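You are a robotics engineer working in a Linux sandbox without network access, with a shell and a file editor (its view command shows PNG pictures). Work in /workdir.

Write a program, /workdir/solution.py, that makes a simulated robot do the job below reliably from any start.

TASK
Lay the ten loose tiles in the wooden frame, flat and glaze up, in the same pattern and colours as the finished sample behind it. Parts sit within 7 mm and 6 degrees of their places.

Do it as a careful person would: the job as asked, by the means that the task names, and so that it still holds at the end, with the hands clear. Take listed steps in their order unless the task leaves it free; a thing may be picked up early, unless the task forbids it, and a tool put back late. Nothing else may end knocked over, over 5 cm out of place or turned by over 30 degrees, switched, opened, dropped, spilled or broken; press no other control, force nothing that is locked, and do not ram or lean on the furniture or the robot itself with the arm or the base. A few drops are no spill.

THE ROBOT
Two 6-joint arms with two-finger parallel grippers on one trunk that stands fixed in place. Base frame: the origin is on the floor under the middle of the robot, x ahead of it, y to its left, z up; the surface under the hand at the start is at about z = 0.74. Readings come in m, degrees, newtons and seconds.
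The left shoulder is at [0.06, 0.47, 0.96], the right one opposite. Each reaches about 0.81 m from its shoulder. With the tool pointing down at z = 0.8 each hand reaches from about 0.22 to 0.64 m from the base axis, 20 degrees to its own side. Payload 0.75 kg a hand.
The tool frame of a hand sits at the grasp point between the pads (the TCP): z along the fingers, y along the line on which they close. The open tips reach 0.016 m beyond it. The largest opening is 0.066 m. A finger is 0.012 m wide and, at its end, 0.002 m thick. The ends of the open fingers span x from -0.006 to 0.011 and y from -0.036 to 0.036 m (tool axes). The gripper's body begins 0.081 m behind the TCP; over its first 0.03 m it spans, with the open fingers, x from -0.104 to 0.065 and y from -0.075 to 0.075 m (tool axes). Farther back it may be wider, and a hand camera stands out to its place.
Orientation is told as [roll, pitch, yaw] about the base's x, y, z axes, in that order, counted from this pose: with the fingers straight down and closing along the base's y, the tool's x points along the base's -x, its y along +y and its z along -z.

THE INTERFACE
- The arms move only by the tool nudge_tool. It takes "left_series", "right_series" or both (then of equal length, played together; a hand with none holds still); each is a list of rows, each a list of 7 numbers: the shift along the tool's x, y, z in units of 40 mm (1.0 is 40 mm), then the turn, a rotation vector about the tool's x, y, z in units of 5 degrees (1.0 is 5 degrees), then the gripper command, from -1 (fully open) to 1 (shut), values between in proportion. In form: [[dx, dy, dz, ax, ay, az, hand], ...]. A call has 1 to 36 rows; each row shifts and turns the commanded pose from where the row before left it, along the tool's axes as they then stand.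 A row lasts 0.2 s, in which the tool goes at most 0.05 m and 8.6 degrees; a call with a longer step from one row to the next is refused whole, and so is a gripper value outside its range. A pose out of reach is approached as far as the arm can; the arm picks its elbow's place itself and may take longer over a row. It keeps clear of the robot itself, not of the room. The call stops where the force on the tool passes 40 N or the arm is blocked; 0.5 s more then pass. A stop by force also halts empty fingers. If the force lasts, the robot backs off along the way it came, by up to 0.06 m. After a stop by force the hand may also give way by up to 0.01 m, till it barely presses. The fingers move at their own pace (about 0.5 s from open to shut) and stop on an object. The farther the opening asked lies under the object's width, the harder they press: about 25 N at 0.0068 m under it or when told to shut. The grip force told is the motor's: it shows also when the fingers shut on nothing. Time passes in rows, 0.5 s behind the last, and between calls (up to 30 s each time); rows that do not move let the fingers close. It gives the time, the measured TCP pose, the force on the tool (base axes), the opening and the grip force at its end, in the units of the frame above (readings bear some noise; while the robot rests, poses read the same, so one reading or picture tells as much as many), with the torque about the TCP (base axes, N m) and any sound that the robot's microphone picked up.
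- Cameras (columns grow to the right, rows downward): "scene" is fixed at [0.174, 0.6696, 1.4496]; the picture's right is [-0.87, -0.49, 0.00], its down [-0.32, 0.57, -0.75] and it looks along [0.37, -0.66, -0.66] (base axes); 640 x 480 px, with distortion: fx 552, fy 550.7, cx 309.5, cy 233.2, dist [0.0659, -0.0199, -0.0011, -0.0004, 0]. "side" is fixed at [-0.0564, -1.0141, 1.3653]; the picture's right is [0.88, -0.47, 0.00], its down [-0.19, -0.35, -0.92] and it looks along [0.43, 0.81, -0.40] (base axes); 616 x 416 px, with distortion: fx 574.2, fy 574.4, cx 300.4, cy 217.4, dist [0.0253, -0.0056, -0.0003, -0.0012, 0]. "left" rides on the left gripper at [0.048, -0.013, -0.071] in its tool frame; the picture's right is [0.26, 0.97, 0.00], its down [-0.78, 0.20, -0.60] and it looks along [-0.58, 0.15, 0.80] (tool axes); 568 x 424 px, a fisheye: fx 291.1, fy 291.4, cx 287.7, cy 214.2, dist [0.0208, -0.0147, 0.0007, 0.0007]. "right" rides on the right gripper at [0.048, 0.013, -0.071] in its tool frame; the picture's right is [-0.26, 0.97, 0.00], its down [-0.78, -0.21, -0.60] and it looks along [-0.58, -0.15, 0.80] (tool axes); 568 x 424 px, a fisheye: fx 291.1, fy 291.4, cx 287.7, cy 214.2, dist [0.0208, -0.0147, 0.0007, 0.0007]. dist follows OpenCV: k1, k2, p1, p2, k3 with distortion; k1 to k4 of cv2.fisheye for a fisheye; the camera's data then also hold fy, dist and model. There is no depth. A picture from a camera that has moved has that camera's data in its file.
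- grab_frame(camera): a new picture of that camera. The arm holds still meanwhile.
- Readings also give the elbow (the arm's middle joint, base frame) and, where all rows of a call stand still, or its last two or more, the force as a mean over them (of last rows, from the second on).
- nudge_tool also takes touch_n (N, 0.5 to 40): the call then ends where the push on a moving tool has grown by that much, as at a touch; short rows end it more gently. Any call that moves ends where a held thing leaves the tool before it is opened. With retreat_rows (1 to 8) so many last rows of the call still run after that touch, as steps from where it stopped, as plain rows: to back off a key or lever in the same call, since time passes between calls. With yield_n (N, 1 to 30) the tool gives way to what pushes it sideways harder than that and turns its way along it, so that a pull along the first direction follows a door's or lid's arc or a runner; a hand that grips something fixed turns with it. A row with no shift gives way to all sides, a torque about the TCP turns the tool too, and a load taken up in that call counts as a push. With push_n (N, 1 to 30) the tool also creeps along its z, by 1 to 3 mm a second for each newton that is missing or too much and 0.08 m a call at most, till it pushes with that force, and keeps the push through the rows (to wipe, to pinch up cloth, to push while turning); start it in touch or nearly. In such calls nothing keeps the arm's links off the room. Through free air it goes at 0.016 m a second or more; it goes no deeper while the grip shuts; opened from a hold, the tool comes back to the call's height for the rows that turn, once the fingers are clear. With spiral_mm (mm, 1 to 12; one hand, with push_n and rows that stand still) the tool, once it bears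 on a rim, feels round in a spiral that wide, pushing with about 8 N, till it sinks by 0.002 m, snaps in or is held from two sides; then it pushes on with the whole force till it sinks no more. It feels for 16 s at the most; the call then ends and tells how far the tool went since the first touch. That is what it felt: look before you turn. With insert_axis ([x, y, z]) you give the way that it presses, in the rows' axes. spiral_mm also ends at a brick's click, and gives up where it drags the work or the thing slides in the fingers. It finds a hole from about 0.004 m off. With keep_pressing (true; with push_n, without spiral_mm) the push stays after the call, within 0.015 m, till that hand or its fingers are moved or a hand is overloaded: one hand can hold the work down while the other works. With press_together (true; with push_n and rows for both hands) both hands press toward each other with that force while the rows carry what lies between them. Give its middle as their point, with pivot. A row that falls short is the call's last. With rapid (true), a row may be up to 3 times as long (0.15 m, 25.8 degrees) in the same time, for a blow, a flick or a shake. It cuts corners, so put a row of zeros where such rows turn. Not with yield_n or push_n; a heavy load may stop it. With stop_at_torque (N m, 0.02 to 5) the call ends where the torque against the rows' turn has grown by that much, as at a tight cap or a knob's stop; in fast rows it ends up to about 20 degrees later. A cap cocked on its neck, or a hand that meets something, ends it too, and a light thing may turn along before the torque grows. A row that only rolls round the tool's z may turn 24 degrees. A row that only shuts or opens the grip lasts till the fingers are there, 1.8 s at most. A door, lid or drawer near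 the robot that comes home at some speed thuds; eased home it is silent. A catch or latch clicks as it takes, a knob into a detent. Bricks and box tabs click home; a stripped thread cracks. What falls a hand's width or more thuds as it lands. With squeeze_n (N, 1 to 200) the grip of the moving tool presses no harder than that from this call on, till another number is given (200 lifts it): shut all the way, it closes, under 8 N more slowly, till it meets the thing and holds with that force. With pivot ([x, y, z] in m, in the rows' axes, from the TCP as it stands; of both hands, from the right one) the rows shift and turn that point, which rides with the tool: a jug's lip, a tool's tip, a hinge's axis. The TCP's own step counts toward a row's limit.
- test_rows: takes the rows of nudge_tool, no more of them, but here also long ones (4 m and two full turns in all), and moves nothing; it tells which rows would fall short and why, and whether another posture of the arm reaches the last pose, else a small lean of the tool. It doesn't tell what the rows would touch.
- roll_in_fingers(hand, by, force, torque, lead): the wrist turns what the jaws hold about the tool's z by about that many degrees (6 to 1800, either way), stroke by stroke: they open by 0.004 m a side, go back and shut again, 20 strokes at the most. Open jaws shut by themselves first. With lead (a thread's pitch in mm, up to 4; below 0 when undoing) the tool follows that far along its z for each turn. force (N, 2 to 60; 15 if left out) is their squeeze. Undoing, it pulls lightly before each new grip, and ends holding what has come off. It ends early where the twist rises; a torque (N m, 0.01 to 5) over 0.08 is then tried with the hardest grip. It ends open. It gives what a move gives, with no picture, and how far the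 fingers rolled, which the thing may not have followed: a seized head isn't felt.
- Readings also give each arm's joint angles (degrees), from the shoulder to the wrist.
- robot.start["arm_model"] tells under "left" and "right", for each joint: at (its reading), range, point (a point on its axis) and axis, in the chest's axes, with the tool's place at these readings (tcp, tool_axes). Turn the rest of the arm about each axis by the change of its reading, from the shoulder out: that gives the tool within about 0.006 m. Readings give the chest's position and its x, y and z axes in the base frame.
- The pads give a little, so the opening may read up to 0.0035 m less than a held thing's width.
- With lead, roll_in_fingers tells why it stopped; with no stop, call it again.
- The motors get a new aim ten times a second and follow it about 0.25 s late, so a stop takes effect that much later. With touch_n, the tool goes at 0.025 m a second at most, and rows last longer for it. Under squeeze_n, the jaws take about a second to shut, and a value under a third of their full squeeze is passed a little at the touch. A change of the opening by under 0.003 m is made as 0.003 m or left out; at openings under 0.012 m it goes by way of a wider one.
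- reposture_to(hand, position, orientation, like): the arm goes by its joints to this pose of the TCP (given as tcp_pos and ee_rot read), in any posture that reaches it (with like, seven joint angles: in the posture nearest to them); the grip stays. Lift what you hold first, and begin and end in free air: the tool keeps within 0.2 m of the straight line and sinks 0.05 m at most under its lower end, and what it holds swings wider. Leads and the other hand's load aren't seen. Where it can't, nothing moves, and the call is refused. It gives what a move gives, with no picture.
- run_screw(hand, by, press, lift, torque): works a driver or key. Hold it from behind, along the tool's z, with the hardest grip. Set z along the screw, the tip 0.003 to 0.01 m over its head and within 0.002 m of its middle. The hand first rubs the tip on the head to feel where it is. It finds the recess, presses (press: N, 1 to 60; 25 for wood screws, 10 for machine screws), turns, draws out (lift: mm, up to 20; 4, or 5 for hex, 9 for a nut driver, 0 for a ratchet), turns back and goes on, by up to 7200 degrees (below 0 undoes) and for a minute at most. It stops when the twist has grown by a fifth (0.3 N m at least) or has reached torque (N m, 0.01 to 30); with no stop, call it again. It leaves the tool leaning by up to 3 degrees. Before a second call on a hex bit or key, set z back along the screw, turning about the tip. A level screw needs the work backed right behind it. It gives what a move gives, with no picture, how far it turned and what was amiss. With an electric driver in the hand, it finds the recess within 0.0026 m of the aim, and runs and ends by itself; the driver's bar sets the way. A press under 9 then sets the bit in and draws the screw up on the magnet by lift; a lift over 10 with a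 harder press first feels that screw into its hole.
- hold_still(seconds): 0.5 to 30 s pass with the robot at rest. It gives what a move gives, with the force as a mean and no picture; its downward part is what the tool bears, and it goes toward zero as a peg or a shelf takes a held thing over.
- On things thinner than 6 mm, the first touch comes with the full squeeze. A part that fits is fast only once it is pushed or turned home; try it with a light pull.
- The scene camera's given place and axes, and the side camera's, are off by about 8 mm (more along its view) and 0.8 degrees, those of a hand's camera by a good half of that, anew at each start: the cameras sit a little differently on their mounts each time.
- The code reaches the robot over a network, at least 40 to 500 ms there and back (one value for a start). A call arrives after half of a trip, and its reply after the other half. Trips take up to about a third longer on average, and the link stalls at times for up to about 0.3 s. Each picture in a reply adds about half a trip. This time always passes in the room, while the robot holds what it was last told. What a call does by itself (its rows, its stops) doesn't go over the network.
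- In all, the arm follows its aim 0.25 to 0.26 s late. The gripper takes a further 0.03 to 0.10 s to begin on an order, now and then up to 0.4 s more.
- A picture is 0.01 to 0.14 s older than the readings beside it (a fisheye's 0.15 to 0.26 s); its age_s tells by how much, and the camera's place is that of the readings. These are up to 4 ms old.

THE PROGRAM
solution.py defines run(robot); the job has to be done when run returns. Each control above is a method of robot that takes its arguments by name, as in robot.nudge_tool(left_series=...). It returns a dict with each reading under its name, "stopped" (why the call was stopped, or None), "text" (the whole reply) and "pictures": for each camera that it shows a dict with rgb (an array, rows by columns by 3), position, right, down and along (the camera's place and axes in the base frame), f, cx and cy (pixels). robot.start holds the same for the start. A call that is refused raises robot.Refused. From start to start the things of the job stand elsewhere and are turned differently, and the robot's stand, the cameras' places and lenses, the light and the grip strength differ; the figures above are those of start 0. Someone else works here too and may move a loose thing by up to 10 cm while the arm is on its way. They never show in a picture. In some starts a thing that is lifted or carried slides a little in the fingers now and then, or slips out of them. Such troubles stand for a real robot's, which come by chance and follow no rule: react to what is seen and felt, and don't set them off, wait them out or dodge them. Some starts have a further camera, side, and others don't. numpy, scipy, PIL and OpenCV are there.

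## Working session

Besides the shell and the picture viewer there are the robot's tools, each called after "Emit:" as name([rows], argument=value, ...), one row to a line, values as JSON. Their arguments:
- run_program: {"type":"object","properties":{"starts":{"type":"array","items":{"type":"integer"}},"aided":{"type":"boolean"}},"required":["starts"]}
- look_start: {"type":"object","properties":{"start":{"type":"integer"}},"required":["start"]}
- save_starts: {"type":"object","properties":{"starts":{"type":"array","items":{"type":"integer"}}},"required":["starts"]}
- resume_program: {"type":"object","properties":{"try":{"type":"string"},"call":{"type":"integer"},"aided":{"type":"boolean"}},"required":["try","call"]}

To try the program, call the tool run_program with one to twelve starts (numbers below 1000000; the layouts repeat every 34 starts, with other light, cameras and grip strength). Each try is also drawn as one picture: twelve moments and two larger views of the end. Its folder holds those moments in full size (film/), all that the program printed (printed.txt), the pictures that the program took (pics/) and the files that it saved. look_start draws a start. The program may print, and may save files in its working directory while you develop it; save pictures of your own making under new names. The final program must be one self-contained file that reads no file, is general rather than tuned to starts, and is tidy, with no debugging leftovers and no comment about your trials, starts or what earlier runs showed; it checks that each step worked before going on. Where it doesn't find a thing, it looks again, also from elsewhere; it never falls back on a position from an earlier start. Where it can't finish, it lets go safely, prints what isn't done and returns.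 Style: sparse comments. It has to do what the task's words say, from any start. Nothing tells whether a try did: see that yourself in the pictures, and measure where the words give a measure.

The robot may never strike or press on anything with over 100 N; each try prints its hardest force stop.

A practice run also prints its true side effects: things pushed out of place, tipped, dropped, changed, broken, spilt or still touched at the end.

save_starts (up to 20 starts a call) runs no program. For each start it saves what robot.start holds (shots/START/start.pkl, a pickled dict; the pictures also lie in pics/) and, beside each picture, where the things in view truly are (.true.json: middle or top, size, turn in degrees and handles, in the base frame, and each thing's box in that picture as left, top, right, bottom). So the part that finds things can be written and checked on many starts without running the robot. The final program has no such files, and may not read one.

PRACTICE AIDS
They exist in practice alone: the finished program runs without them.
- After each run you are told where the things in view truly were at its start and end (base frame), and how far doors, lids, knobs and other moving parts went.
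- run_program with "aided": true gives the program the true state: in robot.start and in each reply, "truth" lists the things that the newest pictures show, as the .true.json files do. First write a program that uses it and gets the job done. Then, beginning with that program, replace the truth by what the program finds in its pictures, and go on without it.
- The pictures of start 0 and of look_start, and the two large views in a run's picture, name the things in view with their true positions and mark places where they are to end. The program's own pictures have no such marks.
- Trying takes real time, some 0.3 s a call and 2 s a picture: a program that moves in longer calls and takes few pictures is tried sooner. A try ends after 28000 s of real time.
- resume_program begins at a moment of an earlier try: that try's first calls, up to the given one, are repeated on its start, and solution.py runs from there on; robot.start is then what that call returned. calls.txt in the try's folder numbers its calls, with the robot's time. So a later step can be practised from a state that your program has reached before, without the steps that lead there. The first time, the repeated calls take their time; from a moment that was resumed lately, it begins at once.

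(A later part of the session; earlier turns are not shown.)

View /workdir/runs/037_start480099/film.png

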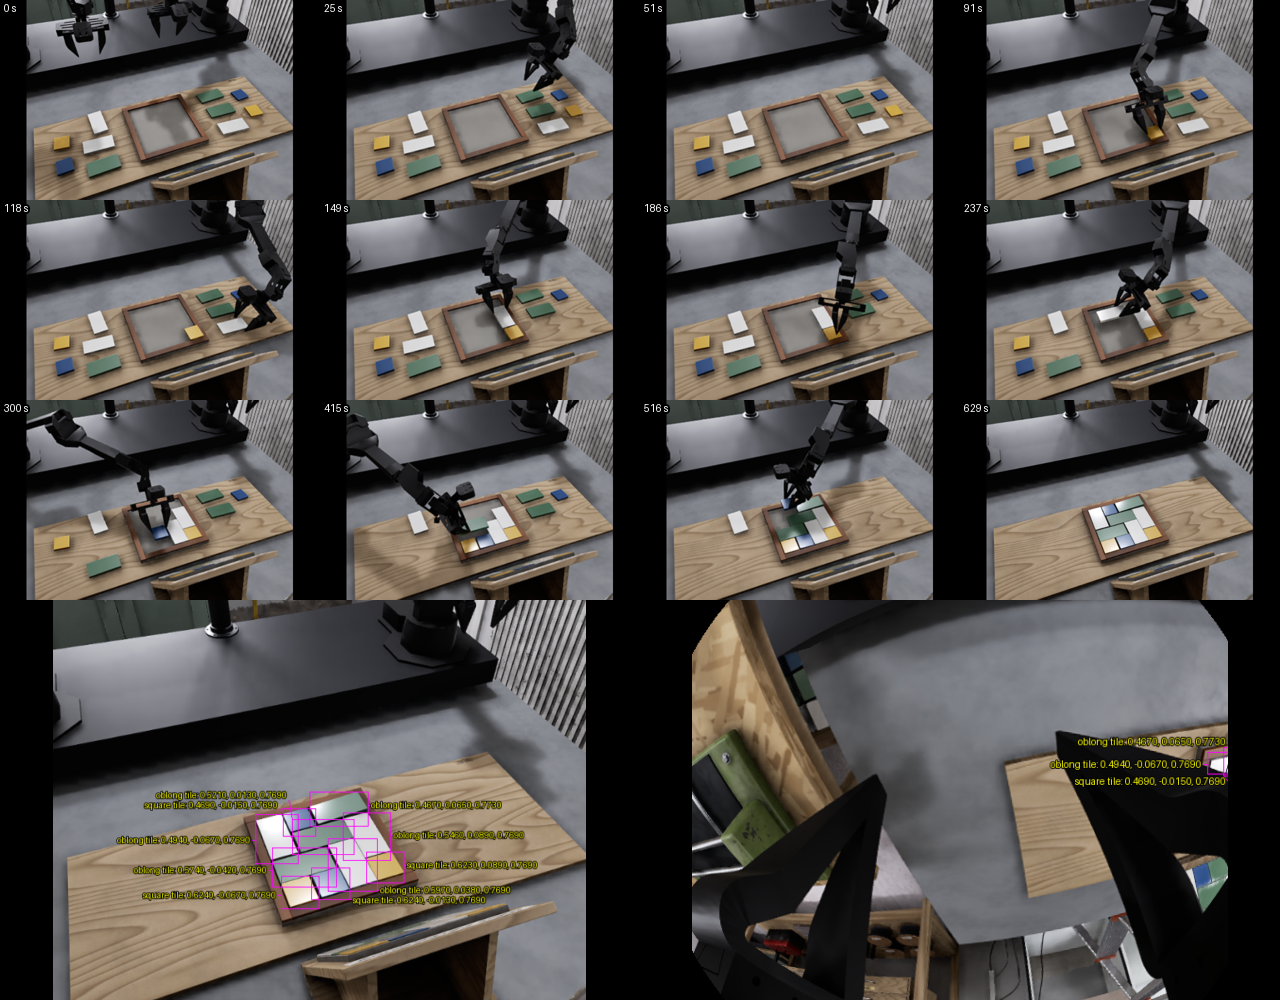

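```bash
cd /workdir/dev && cat p1_base.py p2_vision.py
```

```text
import collections
import functools
import itertools

import cv2
import numpy as np
from scipy.optimize import linear_sum_assignment
from scipy.spatial.transform import Rotation

DEG = np.pi / 180
UP, LEVEL = np.array([0.0, 0.0, 1.0]), np.array([1.0, 1.0, 0.0])
CORNERS = np.array(list(itertools.product((-1, 1), repeat=3)))

# The kit, in metres.
TABLE_Z, BOARD_Z, FLOOR_Z, RAIL_Z = 0.740, 0.752, 0.764, 0.771
BOARD_HALF = np.array([0.16, 0.44, 0.006])
FRAME_OUT, FRAME_IN = 0.122, 0.1049
TILES, CELLS, PITCH, WIDTH, THICK = 10, 4, 0.052, 0.050, 0.010
COLOURS = ("white", "yellow", "green", "blue")
PAINT = {  # top face, side face
    "wood": [(190, 163, 122), (130, 105, 75)],
    "rail": [(135, 78, 45), (80, 45, 25)],
    "floor": [(145, 143, 138), (100, 98, 95)],
    "white": [(232, 232, 229), (182, 180, 176)],
    "yellow": [(215, 172, 55), (170, 128, 42)],
    "green": [(88, 135, 98), (52, 80, 57)],
    "blue": [(48, 80, 140), (33, 46, 82)],
}
GLAZES = np.array([[0.16, 0.68], [-0.22, 0.04], [-0.30, -0.48]])  # chroma of the colours after white
WOOD = np.array([0.115, 0.22])
SAMPLE_SLOPE, SAMPLE_Z = 60 * DEG, 0.862
# A tile is laid within TIGHT, left alone within LOOSE, and has to be within LIMIT.
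TIGHT, LOOSE, LIMIT = (0.0048, 3 * DEG), (0.006, 4.8 * DEG), (0.007, 6 * DEG)

# The hand, in its tool frame. TIP lies between the fingers' lowest corners when the tool leans.
TIP = np.array([0.0098, 0.0, 0.0157])
TOOL_DOWN = np.diag([-1.0, 1.0, -1.0])
OPEN, RELEASE = 0.066, 0.058
CARRY_Z = 0.803


class Upset(Exception):
    """A step did not go as planned; the job looks again and plans anew."""


class Stuck(Exception):
    """The job cannot be finished."""


def turn(v):
    return cv2.Rodrigues(np.asarray(v, float))[0]


def turn_of(R):
    return Rotation.from_matrix(R).as_rotvec()


def about_z(a):
    return Rotation.from_rotvec(np.multiply.outer(a, UP)).as_matrix() if np.ndim(a) else turn([0, 0, a])


def heading(a):
    return np.array([np.cos(a), np.sin(a), 0.0])


def bearing(v):
    return np.arctan2(v[1], v[0])


def wrap(a, period=2 * np.pi):
    return (a + period / 2) % period - period / 2


def leaning(azimuth, lean):
    """Tool axes with the fingers leaning out toward azimuth and closing on a level line."""
    return about_z(azimuth) @ turn([0, -lean, 0]) @ TOOL_DOWN


def flat_root(shift, spin):
    """Root of the pose covariance of a thing that lies flat."""
    return np.eye(6)[:, [0, 1, 5]] * [shift, shift, spin]


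def full_root(shift, spin):
    return np.diag([shift] * 3 + [spin] * 3)


@functools.cache
def hand_points(opening, pitch=0.0015):
    """Points on the fingers and on the gripper's body, in tool axes from TIP."""
    fingers = [(x, side * (opening / 2 + y), 0.016 - back)
               for back in np.r_[0:0.015:pitch, 0.015:0.06:4 * pitch] for side in (1, -1)
               for x in (-0.1 * back, 0.0105 + 0.29 * back) for y in (0, 0.0015 + 0.23 * back)]
    ends = [(x, side * (opening / 2 + 0.0015), 0.016) for x in np.arange(pitch / 2, 0.01, pitch / 2) for side in (1, -1)]
    body = [(x, y, -0.081) for x in (-0.104, 0.065) for y in np.linspace(-0.075, 0.075, 7)]
    return np.array(fingers + ends + body) - TIP


def gaps(points, boxes):
    """For each box (middle, axes, half sizes), how far each point stays beside or above it."""
    out = np.ones((len(boxes), *points.shape[:-1]))
    for i, (p, R, half) in enumerate(boxes):
        x, y, z = np.moveaxis((points - p) @ R, -1, 0)
        out[i] = np.maximum(np.maximum(np.abs(x) - half[0], np.abs(y) - half[1]), z - half[2])
    return out


def clearance(points, boxes):
    """The least gap of each set of points to the boxes."""
    return gaps(points, boxes).min(axis=(0, -1), initial=1)


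class Body:
    """A rigid thing made of boxes, each (middle, half sizes, paint) in the thing's own axes."""

    def __init__(self, p, yaw, parts):
        self.p, self.R, self.parts = np.array(p, float), about_z(yaw), parts
        self.carrier, self.fit, self.shown, self.missed = None, 0.0, 0, 0
        self.found = self.flat = True

    @property
    def yaw(self):
        return bearing(self.R[:, 0])

    @property
    def tilt(self):
        return np.arccos(min(self.R[2, 2], 1))

    def local(self, points):
        return (points - self.p) @ self.R

    def place(self, points):
        return self.p + points @ self.R.T

    def boxes(self):
        return [(self.place(middle), self.R, half) for middle, half, _ in self.parts]


class Tile(Body):
    def __init__(self, p, yaw, colour, cells):
        self.cells, self.hues, self.votes = cells, np.zeros(len(COLOURS)), 0.0
        self.half = np.array([WIDTH + (cells - 1) * PITCH, WIDTH, THICK]) / 2
        super().__init__(p, yaw, [(np.zeros(3), self.half, colour)])
        self.period = cells * np.pi / 2
        self.corners = CORNERS * self.half
        ring = self.corners[[0, 2, 6, 4, 0]] * LEVEL
        self.rim = np.vstack([np.linspace(a, b, round(np.abs(a - b).max() / 0.005), False) for a, b in zip(ring, ring[1:])])

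    @property
    def colour(self):
        return self.parts[0][2]

    def become(self, seen):
        self.p, self.R, self.flat, self.carrier, self.found, self.missed = seen.p, seen.R, seen.flat, seen.carrier, True, 0

    def paint(self, hues):
        """Glare only ever pales a glaze, so the strongest hue seen counts."""
        self.hues = np.maximum(self.hues, hues)
        self.parts = [(np.zeros(3), self.half, COLOURS[self.hues.argmax()])]


class Frame(Body):
    def __init__(self, p, yaw):
        backer, rail, band = (FLOOR_Z - BOARD_Z) / 2, (RAIL_Z - FLOOR_Z) / 2, (FRAME_OUT - FRAME_IN) / 2
        parts = [(-UP * backer, np.array([FRAME_OUT, FRAME_OUT, backer]), "floor")]
        for k in range(4):
            half = [FRAME_OUT, band, rail] if k % 2 else [band, FRAME_OUT, rail]
            parts.append((heading(k * np.pi / 2) * (FRAME_IN + band) + UP * rail, np.array(half), "rail"))
        super().__init__([*p[:2], FLOOR_Z], yaw, parts)


class Slot:
    """A tile's place in the pattern, in the frame's axes."""

    def __init__(self, cells, colour, tile):
        self.spots = np.array([divmod(cell, CELLS) for cell in cells])
        self.cells, self.colour = len(cells), colour
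        self.middle = np.r_[((CELLS - 1) / 2 - self.spots.mean(0)) * PITCH, THICK / 2]
        self.half = np.r_[WIDTH + np.ptp(self.spots, axis=0) * PITCH, THICK] / 2
        self.yaw = np.pi / 2 if self.half[1] > self.half[0] else 0.0
        self.tile, self.done, self.tries, self.widened = tile, False, 0, []

    def __str__(self):
        return "the %s tile at row %d, column %d" % (self.colour, *self.spots[0] + 1)

    def borders(self, other, way):
        """Whether the other slot lies right beside this one, that way."""
        return other is not self and any((spot == other.spots).all(1).any() for spot in self.spots - np.round(way[:2]))
TONE = np.array([[0.2, 0.2, 0.2], [0.8, -0.8, 0.0], [0.4, 0.4, -0.8]], np.float32).T


def tone(rgb):
    """Log brightness, red-green and yellow-blue: steps in these ignore gain and colour cast."""
    return np.log(np.asarray(rgb, np.float32) + 14) @ TONE


def sample(image, px, fill=0):
    px = px.astype(np.float32)
    return cv2.remap(image, px[..., 0], px[..., 1], cv2.INTER_LINEAR, borderValue=fill)


class View:
    def __init__(self, pic):
        self.rgb = np.asarray(pic["rgb"], np.float32)
        self.size = np.array(self.rgb.shape[1::-1])
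        self.f = np.array([pic["f"], pic.get("fy", pic["f"])], float)
        self.c = np.array([pic["cx"], pic["cy"]], float)
        self.k = np.r_[np.asarray(pic.get("dist", []), float), np.zeros(5)][:5]
        self.fisheye = pic.get("model") == "fisheye"
        self.p = np.array(pic["position"], float)
        self.R = Rotation.from_matrix(np.array([pic["right"], pic["down"], pic["along"]]).T).as_matrix()
        soft = cv2.GaussianBlur(self.rgb, (0, 0), 1)
        top = soft.max(2)
        level = np.percentile(top, 75)
        robot = ((top < 0.3 * level) & (top - soft.min(2) < 0.09 * level)).astype(np.uint8)
        robot = cv2.morphologyEx(robot, cv2.MORPH_OPEN, np.ones((7, 7), np.uint8))
        self.hidden = cv2.dilate(robot, np.ones((5, 5), np.uint8)).astype(np.float32)

    def mask_hand(self, line):
        """A hand's camera sees the hand only below this line of points; dark patches above it are shadows."""
        px = self.pixels(line)
        rows, columns = np.ogrid[:self.size[1], :self.size[0]]
        above = rows < np.interp(columns, *px[px[:, 0].argsort()].T) - 6
        self.hidden[above & (np.hypot(columns - self.c[0], rows - self.c[1]) < self.f[0])] = 0
        self.hidden = cv2.morphologyEx(self.hidden, cv2.MORPH_CLOSE, np.ones((23, 23), np.uint8))

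    def pixels(self, points):
        x, y, z = np.moveaxis((points - self.p) @ self.R, -1, 0)
        k = self.k
        if self.fisheye:
            r = np.hypot(x, y) + 1e-12
            a = np.arctan2(r, z)
            s = np.minimum(a * a, 2.2)
            g = a * (1 + s * (k[0] + s * (k[1] + s * (k[2] + s * k[3])))) / r
            return np.stack([x * g, y * g], -1) * self.f + self.c
        z = np.maximum(z, 1e-3)
        x, y = x / z, y / z
        s = np.minimum(x * x + y * y, 1.5)
        g = 1 + s * (k[0] + s * (k[1] + s * k[4]))
        return np.stack([x * g + 2 * k[2] * x * y + k[3] * (s + 2 * x * x),
                         y * g + 2 * k[3] * x * y + k[2] * (s + 2 * y * y)], -1) * self.f + self.c

    def rays(self, px):
        K = np.array([[self.f[0], 0, self.c[0]], [0, self.f[1], self.c[1]], [0, 0, 1]])
        px = np.asarray(px, float).reshape(-1, 1, 2)
        flat = cv2.fisheye.undistortPoints(px, K, self.k[:4]) if self.fisheye else cv2.undistortPoints(px, K, self.k)
        d = np.c_[flat.reshape(-1, 2), np.ones(len(px))]
        return d / np.linalg.norm(d, axis=1)[:, None] @ self.R.T

    def shows(self, points):
        px = self.pixels(points)
        inside = (px > 3).all(1) & (px < self.size - 4).all(1)
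        return inside & (sample(self.hidden, px[None], 1)[0] == 0)


def cast(origin, rays, bodies):
    """Distance, body index and paint of the face that each ray hits first, and whether it is glazed or may lie in a dark seam."""
    reach, who = np.full(len(rays), np.inf), np.full(len(rays), -1)
    paints, (glazed, sunk) = np.tile(np.array(PAINT["wood"][0], float), (len(rays), 1)), np.zeros((2, len(rays)), bool)
    for i, body in enumerate(bodies):
        d = body.R.T @ rays.T
        d[np.abs(d) < 1e-9] = 1e-9
        for middle, half, paint in body.parts:
            centre, spread = (middle - (origin - body.p) @ body.R)[:, None] / d, half[:, None] / np.abs(d)
            near = centre - spread
            t = near.max(0)
            hit = (t < (centre + spread).min(0)) & (t > 0) & (t < reach)
            top = near[2, hit] == t[hit]
            reach[hit], who[hit], glazed[hit], sunk[hit] = t[hit], i, top & (paint in COLOURS), ~top | (paint == "floor")
            paints[hit] = np.where(top[:, None], *PAINT[paint])
    return reach, who, paints, glazed, sunk


def outline(body, view, pitch):
    """Points and directions along the edges of a body that face the camera, evenly spaced in the picture."""
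    eye = (view.p - body.p) @ body.R
    middles, axes, lengths = [], [], []
    for middle, half, _ in body.parts:
        for axis, signs in itertools.product(range(3), CORNERS[:4, 1:]):
            out = np.insert(signs, axis, 0)
            if ((eye - middle - out * half) * out > 0).any():
                middles.append(middle + out * half)
                axes.append(axis)
                lengths.append(half[axis] - 0.002)
    if not middles:
        return np.zeros((0, 3)), np.zeros((0, 3))
    middles, ways = body.p + np.array(middles) @ body.R.T, body.R.T[axes]
    u = np.linspace(-1, 1, 17) * np.array(lengths)[:, None]
    px = view.pixels(middles[:, None] + u[..., None] * ways[:, None])
    runs = np.cumsum(np.minimum(np.linalg.norm(np.diff(px, axis=1, prepend=px[:, :1]), axis=2), 100), axis=1)
    counts = (runs[:, -1] / pitch + 0.6).astype(int)
    u = np.concatenate([np.interp((np.arange(n) + 0.5) / max(n, 1) * run[-1], run, v) for n, run, v in zip(counts, runs, u)])
    ways = np.repeat(ways, counts, axis=0)
    return np.repeat(middles, counts, axis=0) + u[:, None] * ways, ways


class Edges:
    """Visible model edges of the chosen bodies, each point with its best matches across the edge."""

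    def __init__(self, view, bodies, chosen, reach):
        self.count, self.bodies = 0, bodies
        parts = [outline(body, view, (7 if view.fisheye else 3.5) * (1.5 if reach > 30 else 1)) for body in chosen]
        owner = np.repeat([bodies.index(body) for body in chosen], [len(part[0]) for part in parts])
        if len(owner) < 4:
            return
        points, ways = np.concatenate(parts, axis=1)
        keep = view.shows(points)
        if keep.sum() < 4:
            return
        points, ways, owner = points[keep], ways[keep], owner[keep]
        px, distance = view.pixels(points), np.linalg.norm(points - view.p, axis=1)
        along = view.pixels(points + ways * 1e-4) - px
        along /= np.linalg.norm(along, axis=1)[:, None] + 1e-12
        normal = along[:, ::-1] * [1, -1]
        rays = np.vstack([view.rays(px - normal * 1.2), view.rays(px + normal * 1.2), (points - view.p) / distance[:, None]])
        depth, who, paints, glazed, sunk = (a.reshape(3, len(px), -1) for a in cast(view.p, rays, bodies))
        own, held = who[..., 0] == owner, np.array([body.carrier is view for body in bodies])[owner]
        glared = np.where(glazed, 0.25 * paints + 0.75 * 235, paints)
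        shaded = np.where(np.where(held, ~own, sunk[..., 0])[..., None], 0.2 * paints, paints)
        steps = np.array([tone(p[1]) - tone(p[0]) for p in (paints, glared, shaded)])
        keep = (depth[2, :, 0] > distance - 0.0015) & (np.linalg.norm(steps[0], axis=1) > 0.1)
        keep &= np.where(held, own[0] != own[1], own[0] | own[1])  # a held tile's faces are lit alike: only its outline counts
        if keep.sum() < 4:
            return
        self.points, self.ways, self.owner, self.px, self.normal = (a[keep] for a in (points, ways, owner, px, normal))
        self.count = len(self.points)
        self.match(view, along[keep], steps[:, keep], reach)
        self.slope = np.stack([((view.pixels(self.points + d * 1e-5) - self.px) * self.normal).sum(1) * 1e5
                               for d in np.eye(3)], 1)

    def match(self, view, along, steps, reach):
        u = np.arange(-reach - 3, reach + 3.1, 0.5)
        line = self.px[:, None] + u[None, :, None] * self.normal[:, None]
        profile = sum(sample(view.rgb, line + a * along[:, None]) for a in (-1.5, 0, 1.5)) / 3
        tones = tone(profile)
        sharp = np.linalg.norm(profile[:, 7:-5] - profile[:, 5:-7] + profile[:, 8:-4] - profile[:, 4:-8], axis=2)
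        seen = (tones[:, 8:-4] + tones[:, 10:-2] - tones[:, 4:-8] - tones[:, 2:-10]) / 2
        strength = np.linalg.norm(seen, axis=2) + 1e-6
        score = 0.4 * np.clip(strength / 0.1 - 0.2, 0, 1)
        for step, trust in zip(steps, (1, 0.7, 1)):
            size = np.linalg.norm(step, axis=1)[:, None] + 1e-6
            agree = (seen * step[:, None]).sum(2) / (strength * size)
            score = np.maximum(score, trust * np.clip((agree - 0.35) / 0.5, 0, 1)
                               * np.clip(strength / (0.5 * np.maximum(size, 0.2)) - 0.15, 0, 1))
        peak = np.zeros_like(sharp, bool)
        peak[:, 1:-1] = (sharp[:, 1:-1] >= sharp[:, :-2]) & (sharp[:, 1:-1] > sharp[:, 2:])
        score = score * peak * np.clip(sharp / 25, 0, 1) * (sample(view.hidden, line, 1)[:, 6:-6] == 0)
        rows = np.arange(self.count)[:, None]
        best = np.argsort(-score, axis=1)[:, :4]
        i = np.clip(best, 1, sharp.shape[1] - 2)
        a, b, c = sharp[rows, i - 1], sharp[rows, i], sharp[rows, i + 1]
        self.offset = u[6:-6][i] + 0.5 * np.clip(0.5 * (a - c) / np.minimum(a - 2 * b + c, -1e-6), -1, 1)
        self.score = score[rows, best]

    def join(self, other):
        """Take in the points of another view."""
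        for name in ("points", "ways", "owner", "slope", "offset", "score") if other.count else ():
            setattr(self, name, np.concatenate([getattr(edges, name) for edges in (self, other) if edges.count]))
        self.count += other.count

    def settle(self, J, centre, guesses, widths, weight=0.3):
        """Anneal from each guess toward the matches under a unit prior about centre; keep the best."""
        for width in widths:
            pull = self.nearness(guesses @ J.T, width)
            total = pull.sum(2)
            target = (pull * self.offset).sum(2) / (total + 1e-9)
            total = total / (total + 0.25) * weight / max(width * width / 2, 0.6)
            info = (J.T * total[:, None]) @ J + np.eye(len(centre))
            guesses = np.linalg.solve(info, ((total * target) @ J + centre)[..., None])[..., 0]
        fits = self.nearness(guesses @ J.T, widths[-1]).max(2)
        best = (fits.sum(1) * weight - 0.25 * ((guesses - centre) ** 2).sum(1)).argmax()
        self.fit, self.info = fits[best], info[best]
        return guesses[best]

    def rate(self, body):
        """Note how many points a body shows and how well they fit, along whichever of its level axes does worse."""
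        mine = self.owner == self.bodies.index(body)
        groups = [self.fit[mine & (np.abs(self.ways @ axis) > 0.9)] for axis in body.R.T[:2]]
        body.shown = min(map(len, groups))
        body.fit = min(group.mean() for group in groups) if body.shown else 0.0
        return self.fit[mine].mean() if mine.any() else 0.0

    def nearness(self, shifts, width):
        return self.score * np.exp(-0.5 * np.minimum(((self.offset - shifts[:, :, None]) / width) ** 2, 60))


def relocate(thing, p, R, bodies):
    """Give a thing this pose and take along the bodies that it carries."""
    Q = R @ thing.R.T
    for body in bodies:
        if body.carrier is thing:
            body.p, body.R = p + Q @ (body.p - thing.p), Q @ body.R
    thing.p, thing.R = p, R


def align(view, bodies, chosen, free, levels, also=None):
    """Shift and turn the view and the bodies named in free onto the picture's edges.

    free maps each to a 6 x k root of its pose covariance; levels are (reach in px, guesses).
    A body moves with its carrier, and also may be a second view. Returns the last edges, or None if none show.
    """
    rng = np.random.default_rng(0)
    ends = np.cumsum([0] + [root.shape[1] for root in free.values()])
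    spans = {thing: slice(a, b) for thing, a, b in zip(free, ends, ends[1:])}
    moved, edges = np.zeros(ends[-1]), None
    for reach, tries in levels:
        found = Edges(view, bodies, chosen, reach)
        if also:
            found.join(Edges(also, bodies, chosen, reach))
        if not found.count:
            break
        edges, columns = found, []
        for thing, root in free.items():
            rides = np.array([thing in (body, body.carrier) for body in bodies])[edges.owner] - float(thing is view)
            columns.append(np.c_[edges.slope, np.cross(edges.points - thing.p, edges.slope)] @ root * rides[:, None])
        J = np.hstack(columns)
        guesses = rng.normal(size=(tries, len(moved)))
        guesses[0] = 0
        guesses *= min(1.3, 0.45 * reach / (np.sqrt(((guesses @ J.T) ** 2).mean()) + 1e-9))
        step = edges.settle(J, -moved, guesses, np.geomspace(max(reach / 4, 1.3), max(reach / 25, 1.1), 9))
        moved += step
        for thing, root in free.items():
            twist = root @ step[spans[thing]]
            relocate(thing, thing.p + twist[:3], turn(twist[3:]) @ thing.R, bodies)
    if edges:
        spread = np.linalg.inv(edges.info)
        edges.moved = {thing: moved[span] for thing, span in spans.items()}
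        edges.narrow = {thing: np.linalg.cholesky(spread[span, span]) for thing, span in spans.items()}
    return edges
```

```bash
cd /workdir/dev && cat p5_world.py
```

```text
class World:
    """What the pictures have shown of the frame, the tiles and the sample."""

    def __init__(self, frame):
        self.frame, self.tiles, self.sighted, self.readings = frame, [], [], []
        self.board = Body([frame.p[0] + 0.01, frame.p[1], BOARD_Z - BOARD_HALF[2]], frame.yaw, [(np.zeros(3), BOARD_HALF, "wood")])
        table = (UP * TABLE_Z, np.eye(3), 2 * LEVEL)
        easel = (np.r_[frame.p[:2] + [0.25, 0], SAMPLE_Z], turn([0, -SAMPLE_SLOPE, 0]), np.array([0.18, 0.2, 0.003]))
        self.furniture = [table, easel] + self.board.boxes()

    @property
    def bodies(self):
        return [self.frame] + [tile for tile in self.tiles if tile.found]

    def boxes(self, without=None):
        return self.furniture + [box for body in self.bodies if body is not without for box in body.boxes()]

    def walls(self, without, level):
        """The boxes that stand above that level."""
        return [box for box in self.boxes(without) if box[0][2] + box[2][2] > level + 0.003]

    def level(self, p):
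        """Height of what a tile with this middle would lie on."""
        framed = (np.abs(self.frame.local(p)[..., :2]) < FRAME_IN).all(-1)
        aboard = (np.abs(self.board.local(p)[..., :2]) < BOARD_HALF[:2]).all(-1)
        return np.where(framed, FLOOR_Z, np.where(aboard, BOARD_Z, TABLE_Z))

    def lay(self, tile):
        level = self.level(tile.p)
        tile.p, tile.R, tile.flat = tile.p * LEVEL + UP * (level + THICK / 2), about_z(tile.yaw), True
        tile.carrier = self.frame if level == FLOOR_Z else None

    def refit(self, view, tile, shift=0.007, spin=6 * DEG, also=None):
        """Seek a tile near its place, lying flat or else propped on something; keep a pose only if it fits."""
        bodies = self.bodies if tile in self.bodies else self.bodies + [tile]
        before, rating = (tile.p, tile.R, tile.flat), (tile.fit, tile.shown)
        reach = int(np.clip(2.2 * shift * view.f[0] / np.linalg.norm(tile.p - view.p), 6, 60))
        best = 0.0, before, rating
        for flat in (True, False):
            tile.p, tile.R, tile.flat = before
            if flat or tile.flat:
                self.lay(tile)
            if not flat and tile.flat:
                tile.p, tile.flat = tile.p + UP * 0.004, False
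            root = flat_root(shift, spin) if flat else np.diag([shift, shift, 0.004, 8 * DEG, 8 * DEG, spin])
            edges = align(view, bodies, [tile], {tile: root}, ((reach, 50 if flat else 150), (max(reach // 4, 4), 10), (3, 1)), also)
            if edges:
                score = edges.rate(tile) - self.oddness(tile)
                if score > max(best[0], 0.42) and tile.shown >= 3 and tile.fit > 0.3:
                    best = score, (tile.p, tile.R, flat), (tile.fit, tile.shown)
            if best[0] > 0.72 and not also:
                break
        (tile.p, tile.R, tile.flat), (tile.fit, tile.shown) = best[1:]
        if tile.flat or not self.raised(tile):
            self.lay(tile)
        return best[0]

    def oddness(self, tile):
        """How much speaks against a tile's pose: cutting into a wall, hovering, or being propped at all."""
        level = self.level(tile.p)
        if tile.flat:
            return 40 * np.clip(-clearance(tile.place(tile.rim) - UP * 0.02, self.walls(tile, level)) - 0.003, 0, 0.003)
        low = tile.place(tile.corners)[:, 2].min() - level
        hover = max(abs(self.support(tile)) - 0.003, min(low - 0.0015, 0.006 - low), 0)
        return 0.08 + 40 * hover + 0.1 * (not self.raised(tile))

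    def refit_held(self, view, tile, grip, across):
        """Let a held tile slide and swing between the pads if that fits clearly better; gives the root of its pose covariance."""
        axes = np.array([np.cross(across, tile.R[:, 2]), across, tile.R[:, 2]]).T
        twists = np.block([[axes, np.cross(axes.T, tile.p - grip).T], [np.zeros((3, 3)), axes]])
        still = twists * [0.0012, 0.0007, 0.001, DEG, 1.5 * DEG, DEG]
        moved = twists * [0.003, 0.001, 0.002, DEG, 3.5 * DEG, DEG]
        p, R, options = tile.p, tile.R, []
        changes = itertools.product([moved], np.linspace(-0.012, 0.012, 5), (-6 * DEG, 0, 6 * DEG))
        for root, slide, swing in [(still, 0, 0), *changes]:
            Q = turn(across * swing)
            tile.p, tile.R = grip + Q @ (p + axes[:, 0] * slide - grip), Q @ R
            edges = align(view, self.bodies, [tile], {tile: root}, ((8 if root is still else 20, 30), (6, 5), (3, 1)))
            options.append(((edges.fit.mean() if edges else 0) - 0.08 * (root is moved) - 5 * abs(slide), tile.p, tile.R))
        _, tile.p, tile.R = max(options, key=lambda option: option[0])
        return still

    def raised(self, tile):
        """Whether a corner of a tile is high enough to rest on a rail or on another tile."""
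        return tile.place(tile.corners)[:, 2].max() > self.level(tile.p) + THICK + 0.0048

    def support(self, tile):
        """How far a tile's underside hovers over the things beneath it."""
        return clearance(tile.place(tile.rim * 0.97 - UP * THICK / 2), self.boxes(tile))

    def observe(self, view, root, loose, held=None):
        """Fit the view and all bodies together, those in loose less bound to their places; None if that fails."""
        bodies = self.bodies
        before = [(body.p, body.R) for body in bodies]
        free = {view: root}
        for body in bodies:
            slack = 0.0025 if body in loose else 0.0006
            spin = slack / (0.2 if body is self.frame else 0.07)
            free[body] = held[1] if held and body is held[0] else flat_root(slack, spin) if body.flat else full_root(slack, spin)
        edges = align(view, bodies, bodies, free, ((16, 20), (5, 1), (3, 1)) if view.fisheye else ((4, 1), (3, 1)))
        for body in bodies:
            body.fit, body.shown = 0.0, 0
            if edges:
                edges.rate(body)
        if edges and edges.fit.mean() > 0.35:
            for tile in bodies[1:]:
                if not (tile.flat or tile.carrier is view or self.raised(tile)):
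                    self.lay(tile)
            return edges
        for body, pose in zip(bodies, before):
            body.p, body.R = pose
        return None

    def review(self, view):
        """Seek those bodies anew that should show well and do not; one that is missed twice is lost."""
        for body in self.bodies:
            way = view.p - body.p
            if body.shown >= (15 if body is self.frame else 6) and way[2] > 0.35 * np.linalg.norm(way) and body.carrier is not view:
                there = body.fit > 0.25 or body is not self.frame and self.refit(view, body)
                body.missed = 0 if there else body.missed + 1
                body.found = body.missed < 2

    def refind_frame(self, view, root):
        """Seek the frame round its last place; the tiles in it are taken to have gone with it."""
        frame, bodies = self.frame, self.bodies
        seen, before = frame_in(view, frame.p, 0.14), (frame.p, frame.R)
        if seen is None:
            return False
        relocate(frame, seen.p, seen.R, self.tiles)
        edges = align(view, bodies, [frame], {view: root, frame: flat_root(0.03, 3 * DEG)}, ((10, 20), (4, 1), (3, 1)))
        if edges is None or edges.count < 80 or edges.fit.mean() < 0.5:
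            relocate(frame, *before, self.tiles)
            return False
        frame.found, frame.missed = True, 0
        return True

    def refind_tile(self, view, tile):
        """Seek a lost tile at its last place, and else all over the board."""
        if self.refit(view, tile) > 0.6 and not self.taken(view, tile):
            tile.found, tile.missed = True, 0
            return
        for seen in self.discover(view, np.array([BOARD_Z, FLOOR_Z - 0.005, FLOOR_Z, FLOOR_Z + 0.008]) + THICK):
            lost = [tile for tile in self.tiles if not tile.found and tile.cells == seen.cells and seen.colour in (tile.colour, "white")]
            if lost:
                min(lost, key=lambda tile: np.linalg.norm(tile.p - seen.p) + (tile.colour != seen.colour)).become(seen)

    def take_stock(self, view):
        """Let a view vote for the loose tiles that it shows, and note their colours and the sample's."""
        self.tiles = []
        for seen in self.discover(view, [BOARD_Z + THICK]):
            self.tiles.append(seen)
            same = next((tile for tile in self.sighted if tile.cells == seen.cells and np.linalg.norm(tile.p - seen.p) < 0.02), None)
            if same is None:
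                self.sighted.append(seen)
            else:
                same.votes += seen.votes
                same.become(same if same.found else seen)
                same.paint(seen.hues)
        self.tiles = []
        for tile in sorted(self.sighted, key=lambda tile: -tile.votes):
            if tile.found and len(self.tiles) < TILES and not self.overlaps(tile):
                self.tiles.append(tile)
        if (wood := wood_tone(view, self.bodies, self.frame)) is not None:
            for tile in self.tiles:
                if tile.fit > 0.45:
                    tile.paint(tile_hues(view, self.bodies, tile, wood)[0])
            if reading := read_sample(view, self.frame, wood):
                self.readings.append(reading)

    def discover(self, view, heights):
        """Yield the unknown tiles that show with their tops at these heights, the clearest first."""
        wood, options = wood_tone(view, self.bodies, self.frame), []
        for height in heights if wood is not None else []:
            for score, p, yaw, cells in tile_spots(view, self.board, height):
                tile = Tile(p - UP * THICK / 2, yaw, "white", cells)
                if self.taken(view, tile):
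                    continue
                top = tile_hues(view, self.bodies + [tile], tile, wood)[1]
                if top is None or np.linalg.norm(top[1:] - wood[1:]) < 0.1 and top[0] < wood[0] + 0.15:
                    continue
                tile.paint(hues_of(top[1:] - wood[1:] + WOOD))
                tile.flat = abs(self.level(p) + THICK - height) < 0.002
                fit = self.refit(view, tile, 0.004, 4 * DEG)
                tile.paint(tile_hues(view, self.bodies + [tile], tile, wood)[0])
                if fit > 0.62 - 0.2 * score and (tile.colour != "white" or top[0] > wood[0] - 0.15):
                    tile.votes = fit + score - 0.8
                    options.append(tile)
        for tile in sorted(options, key=lambda tile: -tile.votes - tile.flat):
            if not self.taken(view, tile):
                yield tile

    def overlaps(self, tile):
        inner = tile.place(tile.rim * 0.6 + UP * 0.002)
        return any((np.abs(other.local(inner)) < other.half + UP * 0.002).all(1).any() for other in self.bodies[1:])

    def taken(self, view, tile):
        """Whether a known tile already fills this one's place, or accounts for it in the picture."""
        rays = tile.place(tile.rim * 0.6 + UP * 0.002) - view.p
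        who = cast(view.p, rays / np.linalg.norm(rays, axis=1)[:, None], self.bodies)[1]
        return self.overlaps(tile) or any(i and body.fit > 0.4 and (who == i).mean() > 0.7 for i, body in enumerate(self.bodies))

    def pattern(self):
        """The slots for the tiles found, and how many cells and tiles seem to be of another colour; no slots while anything is missing."""
        tiles = self.bodies[1:]
        if not self.readings or len(tiles) != TILES or sum(tile.cells for tile in tiles) != CELLS ** 2:
            return [], np.inf
        hues = np.max([hues for hues, _ in self.readings], axis=0)
        slots = best_pattern(hues, np.mean([seams for _, seams in self.readings], axis=0), tiles)
        shown = np.array(COLOURS)[hues.argmax(1)].reshape(CELLS, CELLS)
        return slots, sum(colour != slot.colour for slot in slots for colour in (slot.tile.colour, *shown[tuple(slot.spots.T)]))

    def misfit(self, slot):
        """How far a slot's tile lies from its place, and by what angle."""
        tile = slot.tile
        return (np.linalg.norm(self.frame.local(tile.p) - slot.middle),
                abs(wrap(tile.yaw - self.frame.yaw - slot.yaw, tile.period)))

    def seated(self, slot, shift, spin):
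        off, turned = self.misfit(slot)
        return slot.tile.found and slot.tile.flat and off < shift and turned < spin
```

```bash
cd /workdir/dev && cat p7_job.py
```

```text
MOUNTING = full_root(0.008, 0.8 * DEG)


class Job:
    def __init__(self, robot):
        self.robot = robot
        self.arms = [Arm(robot, name) for name in ("left", "right")]
        self.cameras = [name for name in ("scene", "side") if name in robot.start["pictures"]]
        self.arm = self.world = self.plan = self.held = self.hold = None
        self.calibration = {arm: (arm.error, arm.doubt) for arm in self.arms}
        self.stirred, self.blind, self.inspected = [], 0, False

    def picture(self, camera):
        return View(self.robot.grab_frame(camera=camera)["pictures"][camera])

    def glance(self, camera):
        """Look through a fixed camera."""
        view, world = self.picture(camera), self.world
        align(view, world.bodies, world.bodies, {view: full_root(0.014, DEG)}, ((30, 100), (6, 10), (3, 1)))
        return view if world.observe(view, full_root(0.003, 0.2 * DEG), []) else None

    def carry(self):
        """Put the held tile where the hand has it."""
        p, R, _ = self.arm.pose()
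        self.held.p, self.held.R = p + R @ self.hold[0], R @ self.hold[1]

    def sight(self, view):
        """Put the working hand's view, and with it any held tile, where the arm's model has them."""
        if self.held:
            self.carry()
            self.held.carrier = view
        return self.arm.sight(view)

    def orient(self, view):
        """Seek a view more widely if it fits its surroundings poorly, and take over a clearly better fit."""
        arm, bodies = self.arm, self.world.bodies
        steady = [body for body in bodies if body is self.world.frame or body not in (self.held, *self.stirred)]

        def seek(*levels):
            edges = align(view, bodies, steady, {view: self.sight(view)}, levels)
            return edges.fit.sum() / (edges.count + 20) if edges else 0, edges

        near = seek((16, 20), (5, 1), (3, 1))[0] if self.plan else 0
        if near < 0.55:
            doubt, arm.doubt = arm.doubt, arm.doubt + np.diag(10 * arm.PLAY) ** 2 * bool(self.plan)
            far, edges = seek((70, 300), (16, 30), (5, 1), (3, 1))
            if far > max(near + 0.08, 0.45 if self.plan else 0.28):
                return arm.learn(edges.moved[view])
            arm.doubt = doubt

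    def look(self, *watched):
        """Look through the working hand's camera and bring the arm's model and the world up to date."""
        arm, world, tile = self.arm, self.world, self.held
        view = self.picture(arm.name)
        if tile and arm.gap < WIDTH - 0.01:
            self.let_slip()
            raise Upset("the tile slipped out")
        self.orient(view)
        root, held = self.sight(view), None
        if tile:
            held = tile, world.refit_held(view, tile, arm.tip, arm.pose()[1][:, 1])
        for other in self.stirred:
            world.refit(view, other)
        near = [body for body in world.bodies if any(np.linalg.norm(body.p - other.p) < 0.2 for other in self.stirred)]
        edges = world.observe(view, root, [*watched, *near] if self.plan else world.bodies, held)
        self.stirred = []
        if edges:
            arm.learn(edges.moved[view], edges.narrow[view])
            if tile:
                (p, R, _), (eye, axes) = arm.pose(), arm.camera()
                Q = axes @ view.R.T
                self.hold = R.T @ (eye + Q @ (tile.p - view.p) - p), R.T @ Q @ tile.R
        else:
            self.sight(view)
        world.review(view)
        self.blind = 0 if edges or not self.plan else self.blind + 1
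        world.frame.found &= self.blind < 3
        for body in watched if arm.tip[2] > CARRY_Z - 0.015 else []:
            if body.shown < 3 or body.fit < 0.3:
                body.found = bool(world.refit(view, body) or world.refit(view, body, 0.015, 12 * DEG))
        if not all(body.found for body in (world.frame, *watched)):
            raise Upset("something has moved")
        return view if edges else None

    def let_slip(self):
        tile, self.held = self.held, None
        tile.p, tile.found, tile.carrier = self.arm.tip * LEVEL + UP * FLOOR_Z, False, None

    def travel(self, tip, R, opening=None):
        """Rise, cross high enough over everything and come down to a pose."""
        arm, path = self.arm, None
        if arm.adrift:
            arm.anchor()
        boxes = self.world.boxes(self.held) if self.world else []
        points = hand_points(OPEN, 0.005)
        if self.held:
            points = np.vstack([points, self.hold[0] + self.held.corners @ self.hold[1].T])
        if opening is not None and arm.tip[2] < CARRY_Z - 0.012:
            self.rise()
        arm.grip = arm.grip if opening is None else opening
        for height in (CARRY_Z, 0.825, 0.86, 0.91):
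            over = np.r_[tip[:2], max(tip[2], height)]
            if path and not arm.postures(over, R):
                break
            up = arm.line(arm.tip + UP * max(height - arm.tip[2], 0), 0.012)
            across = arm.route(over, R, up[-1])
            path = up + up[-1:] + across + (across[-1:] + arm.route(tip, R, across[-1], 0.015) if over[2] > tip[2] else [])
            if min(clearance(p + points @ Q.T, boxes) for p, Q, _ in map(arm.pose, across)) > 0.009:
                break
        arm.follow(path)

    def rise(self, back=np.zeros(3)):
        """Back off and lift the hand straight up to carrying height."""
        arm = self.arm
        tip = arm.tip + back
        up = arm.line(tip) if back.any() else []
        arm.follow(up + [arm.approach(np.r_[tip[:2], z], arm.pose()[1], arm.q, [0, 1, 2])
                         for z in np.linspace(tip[2], max(CARRY_Z, tip[2]), 5)[1:]])

    def settle(self, point, R, offset=np.zeros(3), slack=0.001, free=True):
        """Bring a point that rides with the hand to a place: with the wrist if need be, then finely without it."""
        arm = self.arm
        p, Q, _ = arm.pose()
        twist = turn_of(R @ Q.T)
        if free and (abs(twist[2]) > DEG or np.linalg.norm(twist) > 2.5 * DEG or np.linalg.norm(point - Q @ offset - p) > 0.015):
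            arm.follow(arm.route(point - R @ offset + UP * 0.004, R, arm.q, 0.01))
        for _ in range(2):
            p, Q, _ = arm.pose()
            if np.linalg.norm(point - Q @ offset - p) > slack:
                arm.follow(arm.line(point - Q @ offset), free)

    def park(self):
        if self.arm:
            self.travel(np.array([0.25, 0.45 * self.arm.side, 0.98]), TOOL_DOWN, None if self.held else OPEN)
            self.arm = self.arm if self.held else None

    def use(self, arm):
        if arm is not self.arm:
            self.park()
            self.arm = arm

    def visit(self, arm, spot, height, azimuth, lean):
        """Hold the open hand over a spot, or as near to it as the arm reaches."""
        self.use(arm)
        tip, R = np.r_[spot[:2], height], leaning(-arm.side * azimuth * DEG, lean * DEG)
        while arm.spare(tip, R) < 0.02:
            tip = tip + 0.01 * heading(bearing(arm.shoulder - tip))
        self.travel(tip, R, None if self.held else OPEN)

    def forget(self):
        """Drop what the arms have learnt since their calibration, as a false fit may have misled them."""
        self.blind = 0
        for arm in self.arms:
            arm.error, arm.doubt = self.calibration[arm]

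    def find_frame(self):
        """Find the frame through a fixed camera, or else through a hand's; all else is placed relative to it."""
        ahead = np.array([0.55, 0, 0])
        self.forget()
        for self.arm in self.arms:
            self.park()
        for camera in self.cameras + self.arms:
            if camera in self.arms:
                self.visit(camera, ahead - [0.12, 0, 0], 0.95, 30, 20)
                view = self.picture(camera.name)
            else:
                view = self.picture(camera)
            frame = frame_in(view, ahead, 0.3)
            if frame and frame.fit > 0.4:
                align(view, [frame], [frame], {view: MOUNTING, frame: flat_root(0.03, 3 * DEG)}, ((4, 1), (3, 1)))
                self.world = World(frame)
                return self.world.take_stock(view)
        raise Stuck("the frame was not found")

    def calibrate(self, arm):
        """Learn an arm's errors from several views of the kit, and where its camera sees its fingers."""
        views = []
        for x, y, *stance in ((-0.09, 0.26, 0.92, 0, 0), (-0.07, 0.09, 0.88, 20, 30), (-0.06, 0.22, 0.84, 90, 35),
                              (-0.15, 0.2, 0.9, 30, 0), (-0.1, 0.3, 0.88, -30, 10)):
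            self.visit(arm, self.world.frame.p + [x, y * arm.side, 0], *stance)
            if view := self.look():
                self.world.take_stock(view)
                views.append(view)
            if len(views) > 2 and (tip := seen_tip(views, arm)) is not None:
                arm.learn_tip(tip)
                self.calibration[arm] = arm.error, arm.doubt
                return arm.find_origin(self.world.frame.p + [-0.05, 0.17 * arm.side, 0.05])
        raise Stuck("the %s hand could not be placed" % arm.name)

    def survey(self):
        """Calibrate both arms, find all tiles and read the sample."""
        world = self.world
        for arm in self.arms:
            self.calibrate(arm)
        more = itertools.product(((0.9, -30, 10), (0.86, 50, 25), (0.95, 0, -10)), (0.34, 0.18), self.arms)
        for camera in [*self.cameras, *more]:
            if len(world.readings) > 1 and world.pattern()[1] == 0:
                break
            if camera in self.cameras:
                self.park()
                view = self.glance(camera)
            else:
                stance, y, arm = camera
                self.visit(arm, world.frame.p + [-0.06, y * arm.side, 0], *stance)
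                view = self.look()
            if view:
                world.take_stock(view)
        slots, doubts = world.pattern()
        if doubts > 2:
            raise Stuck("the tiles and the sample could not be matched")
        for slot in slots:
            slot.tile.paint(2.0 * (np.array(COLOURS) == slot.colour))
        world.tiles = world.bodies[1:]
        self.plan = Planner(world, self.arms, slots)

    def search(self, lost):
        """Look for a lost thing round its last place, then from elsewhere."""
        world = self.world
        if lost is world.frame:
            self.forget()
            self.park()
            if self.cameras and world.refind_frame(self.picture(self.cameras[0]), MOUNTING):
                return
        near, far = sorted(self.arms, key=lambda arm: np.linalg.norm(arm.shoulder - lost.p))
        near, far = (self.arm, self.arm) if self.held else (near, far)
        looks = [(near, lost.p - [0.03, 0, 0], 0.9, 0, 5), (near, lost.p + [0, 0.05 * near.side, 0], 0.88, 70, 15),
                 (far, lost.p - [0.05, 0, 0], 0.92, 40, 20)]
        looks += [(arm, world.frame.p + [-0.08, y * arm.side, 0], 0.93, azimuth, 5)
                  for azimuth in (0, 45) for arm in (near, far) for y in (0.1, 0.3)]
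        for stance in looks:
            self.visit(*stance)
            if lost is world.frame:
                view = self.picture(self.arm.name)
                world.refind_frame(view, self.sight(view))
            elif view := self.look():
                world.refind_tile(view, lost)
            if lost.found:
                return
        raise Stuck("the frame was lost" if lost is world.frame else "a %s tile was lost" % lost.colour)

    def hover(self, arm, tile, tip, R, opening):
        """Go over the place of a grasp or push and check that the tile is still as planned for."""
        before = tile.place(tile.corners)
        self.use(arm)
        self.travel(np.r_[tip[:2], max(CARRY_Z, tip[2] + 0.025)], R, opening)
        self.look(tile)
        if np.abs(tile.place(tile.corners) - before).max() > 0.005:
            raise Upset("the tile lies otherwise than thought")

    def pick(self, grasp):
        arm, tile = grasp.arm, grasp.tile
        self.hover(arm, tile, tile.place(grasp.point), tile.R @ grasp.axes, grasp.opening)
        tip, R = tile.place(grasp.point), tile.R @ grasp.axes
        self.settle(tip + UP * 0.011, R, slack=0.0015)
        self.stirred = [tile]
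        for _ in range(3):
            self.settle(tip, R, slack=0.0012, free=False)
            self.look(tile)
            tip, miss = tile.place(grasp.point), tile.place(grasp.point) - arm.tip
            if np.linalg.norm(miss) > 0.009:
                raise Upset("the fingers are not round the tile")
            if abs(miss[2]) < 0.0015 and np.linalg.norm(miss) < 0.003:
                break
        arm.fingers(0)
        if not WIDTH - 0.005 < arm.gap < WIDTH + 0.004:
            self.stirred = [tile]
            arm.fingers(grasp.opening)
            raise Upset("the grasp failed")
        p, R, _ = arm.pose()
        self.held, self.hold = tile, (R.T @ (tile.p - p) * [1, 0, 1], R.T @ tile.R)
        tile.carrier = None
        self.rise()
        self.look()

    def release_height(self, landing):
        """How far over its landing a tile has to be let go for the opening fingers to clear everything."""
        points = np.vstack([hand_points(WIDTH), hand_points(RELEASE)]) - self.hold[0]
        lifts = np.arange(0.002, 0.03, 0.0005)
        clear = clearance(landing.place + lifts[:, None, None] * UP + points @ landing.R.T, self.world.boxes(self.held)) > 0.0016
        return lifts[clear].min(initial=lifts[-1])

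    def set_down(self, slot):
        arm, tile, plan = self.arm, self.held, self.plan

        def aim(before=None):
            places, yaws, costs, lined = plan.spots(slot)
            costs = costs + (60 * np.linalg.norm(places - before.place, axis=1) if before else 0)
            landing = plan.landing(arm, tile, self.hold, (places, yaws, costs, lined), arm.pose()[1], 0 if before else 0.0015)
            if landing.cost == np.inf:
                raise Stuck("there is no place to set a tile down")
            return landing

        def miss(landing):
            p, R, _ = arm.pose()
            offsets = self.hold[0] + tile.corners @ self.hold[1].T
            return np.abs((p + offsets @ R.T - landing.place - (offsets - self.hold[0]) @ landing.R.T)[:, :2]).max()

        landing = aim()
        self.travel((landing.place - landing.R @ self.hold[0]) * LEVEL + UP * CARRY_Z, landing.R)
        self.look()
        landing = aim(landing)
        for hovering in (True, False):
            for _ in range(3):
                if miss(landing) > (0.03 if hovering else 0.004):
                    raise Upset("the tile is not over its place")
                lift = self.release_height(plan.snug(arm, slot, landing, self.hold))
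                self.settle(landing.place + UP * (max(lift + 0.004, THICK + 0.0035) if hovering else lift),
                            landing.R, self.hold[0], 0.0008, hovering)
                self.look()
                landing = aim(landing)
                if miss(landing) < (0.0014 if hovering else 0.002):
                    break
        for _ in range(2):
            snug = plan.snug(arm, slot, landing, self.hold)
            if np.abs(snug.place - tile.p)[:2].max() > 0.001:
                self.settle(snug.place + UP * self.release_height(snug), snug.R, self.hold[0], 0.0008, False)
                self.look()
        self.carry()
        self.world.lay(tile)
        self.held, self.stirred = None, [tile]
        arm.fingers(RELEASE)
        self.rise()
        self.look(tile)

    def push(self, push):
        arm, tile, frame = push.arm, push.tile, self.world.frame

        def start():
            depth = tile.half[2] - push.contact[2]
            return tile.place(push.contact - push.way * push.standoff) - nose(push.axes, depth, tile.R @ push.normal)

        self.hover(arm, tile, start(), push.axes, 0)
        self.settle(start() + UP * 0.01, push.axes, slack=0.0015)
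        self.settle(start(), push.axes, free=False)
        self.look(tile)
        self.stirred = [tile]
        if arm.tip[2] > start()[2] + 0.003:
            raise Upset("the fingers did not get down beside the tile")
        way, touch = tile.R @ push.way, tile.place(push.contact)
        length = max((frame.place(push.end) - touch) @ way, 0)
        for stage in np.linspace(0, length, int(length / 0.012) + 2)[1:].tolist() + [length]:
            p, R, _ = arm.pose()
            goal = touch + way * stage - nose(R, tile.half[2] - push.contact[2], tile.R @ push.normal)
            if (goal - p) @ way > 0.001:
                arm.follow(arm.line(goal, 0.004), False)
            if (goal - arm.tip) @ way > 0.007:
                break
        tile.p = tile.p + way * LEVEL * max(stage - (goal - arm.tip) @ way, 0)
        self.rise(-way * 0.003)
        self.look(tile)

    def recover(self):
        """Get the hand up and clear after an upset, and see how things stand."""
        arm = self.arm
        if self.held and arm.gap < WIDTH - 0.01:
            self.let_slip()
        self.rise()
        if self.plan and self.world.frame.found:
            self.look()

    def advance(self, slot):
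        self.plan.arm, self.inspected = self.arm, False
        slot.tries += 1
        if slot.tries > 30:
            raise Stuck("%s would not go in" % slot)
        move = self.plan.next_move(slot)
        if isinstance(move, Push):
            self.push(move)
        elif move:
            self.pick(move)
        elif self.world.seated(slot, *LOOSE):
            slot.done = True
        else:
            slot.tries += 3
            slot.tile.found = False

    def inspect(self):
        """Look the finished work over with both hands; it takes both views to tell a propped tile from a shifted one."""
        world, views = self.world, []
        for arm in sorted(self.arms, key=lambda arm: arm is not self.arm):
            self.visit(arm, world.frame.p + [-0.04, 0.05 * arm.side, 0], 0.87, 45, 25)
            self.stirred = list(world.tiles)
            views.append(self.look())
        if not all(views):
            raise Upset("the work could not be checked")
        align(views[0], world.bodies, world.bodies, {views[0]: full_root(0.001, 0.3 * DEG)}, ((5, 1), (3, 1)))
        for tile in world.bodies[1:]:
            tile.found = bool(world.refit(views[1], tile, 0.004, 3 * DEG, views[0]))
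        self.inspected = True

    def open_slots(self):
        for slot in self.plan.slots:
            bounds = LIMIT if slot.tries > 20 else LOOSE if slot.done or slot.tries > 5 else TIGHT
            slot.done = self.world.seated(slot, *bounds) and slot.tile is not self.held
        return [slot for slot in self.plan.slots if not slot.done]

    def step(self):
        """Do the next thing; False once all tiles have been seen in their places."""
        world = self.world
        if not self.plan:
            self.survey() if world and world.frame.found else self.find_frame()
            return True
        slots = self.open_slots()
        lost = [body for body in (world.frame, *world.tiles) if not body.found]
        if lost and (lost[0] is world.frame or not self.held):
            self.search(lost[0])
        elif self.held:
            self.set_down(next(slot for slot in slots if slot.tile is self.held))
        elif slots:
            self.advance(min(slots, key=lambda slot: np.abs(world.frame.local(slot.tile.p)).max() > FRAME_OUT + 0.01))
        elif not self.inspected:
            self.inspect()
        else:
            return False
        return True

    def work(self, step, tries):
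        """Repeat a step until it says that it is through, recovering from upsets."""
        upset = False
        for _ in range(tries):
            try:
                if upset and self.arm:
                    self.recover()
                upset = False
                if not step():
                    return
            except (Upset, self.robot.Refused):
                upset = True
        raise Stuck("too many steps went wrong")

    def withdraw(self):
        """Set down anything held where the hand is and take the hand away."""
        if self.held:
            arm = self.arm
            for _ in range(3):
                self.carry()
                arm.follow(arm.line(arm.tip - UP * np.clip(self.world.support(self.held) - 0.003, 0, self.held.p[2] - BOARD_Z)), False)
            arm.fingers(RELEASE)
            self.held = None
        self.park()


def run(robot):
    job = Job(robot)
    try:
        job.work(job.step, 250)
        print("All tiles are laid.")
    except Stuck as trouble:
        left = [str(slot) for slot in job.open_slots()] if job.plan else ["all tiles"]
        print("Stopped, as %s. Not laid: %s." % (trouble, "; ".join(left) or "none"))
    try:
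        job.work(job.withdraw, 4)
    except Stuck:
        print("The hand could not be taken away.")
```

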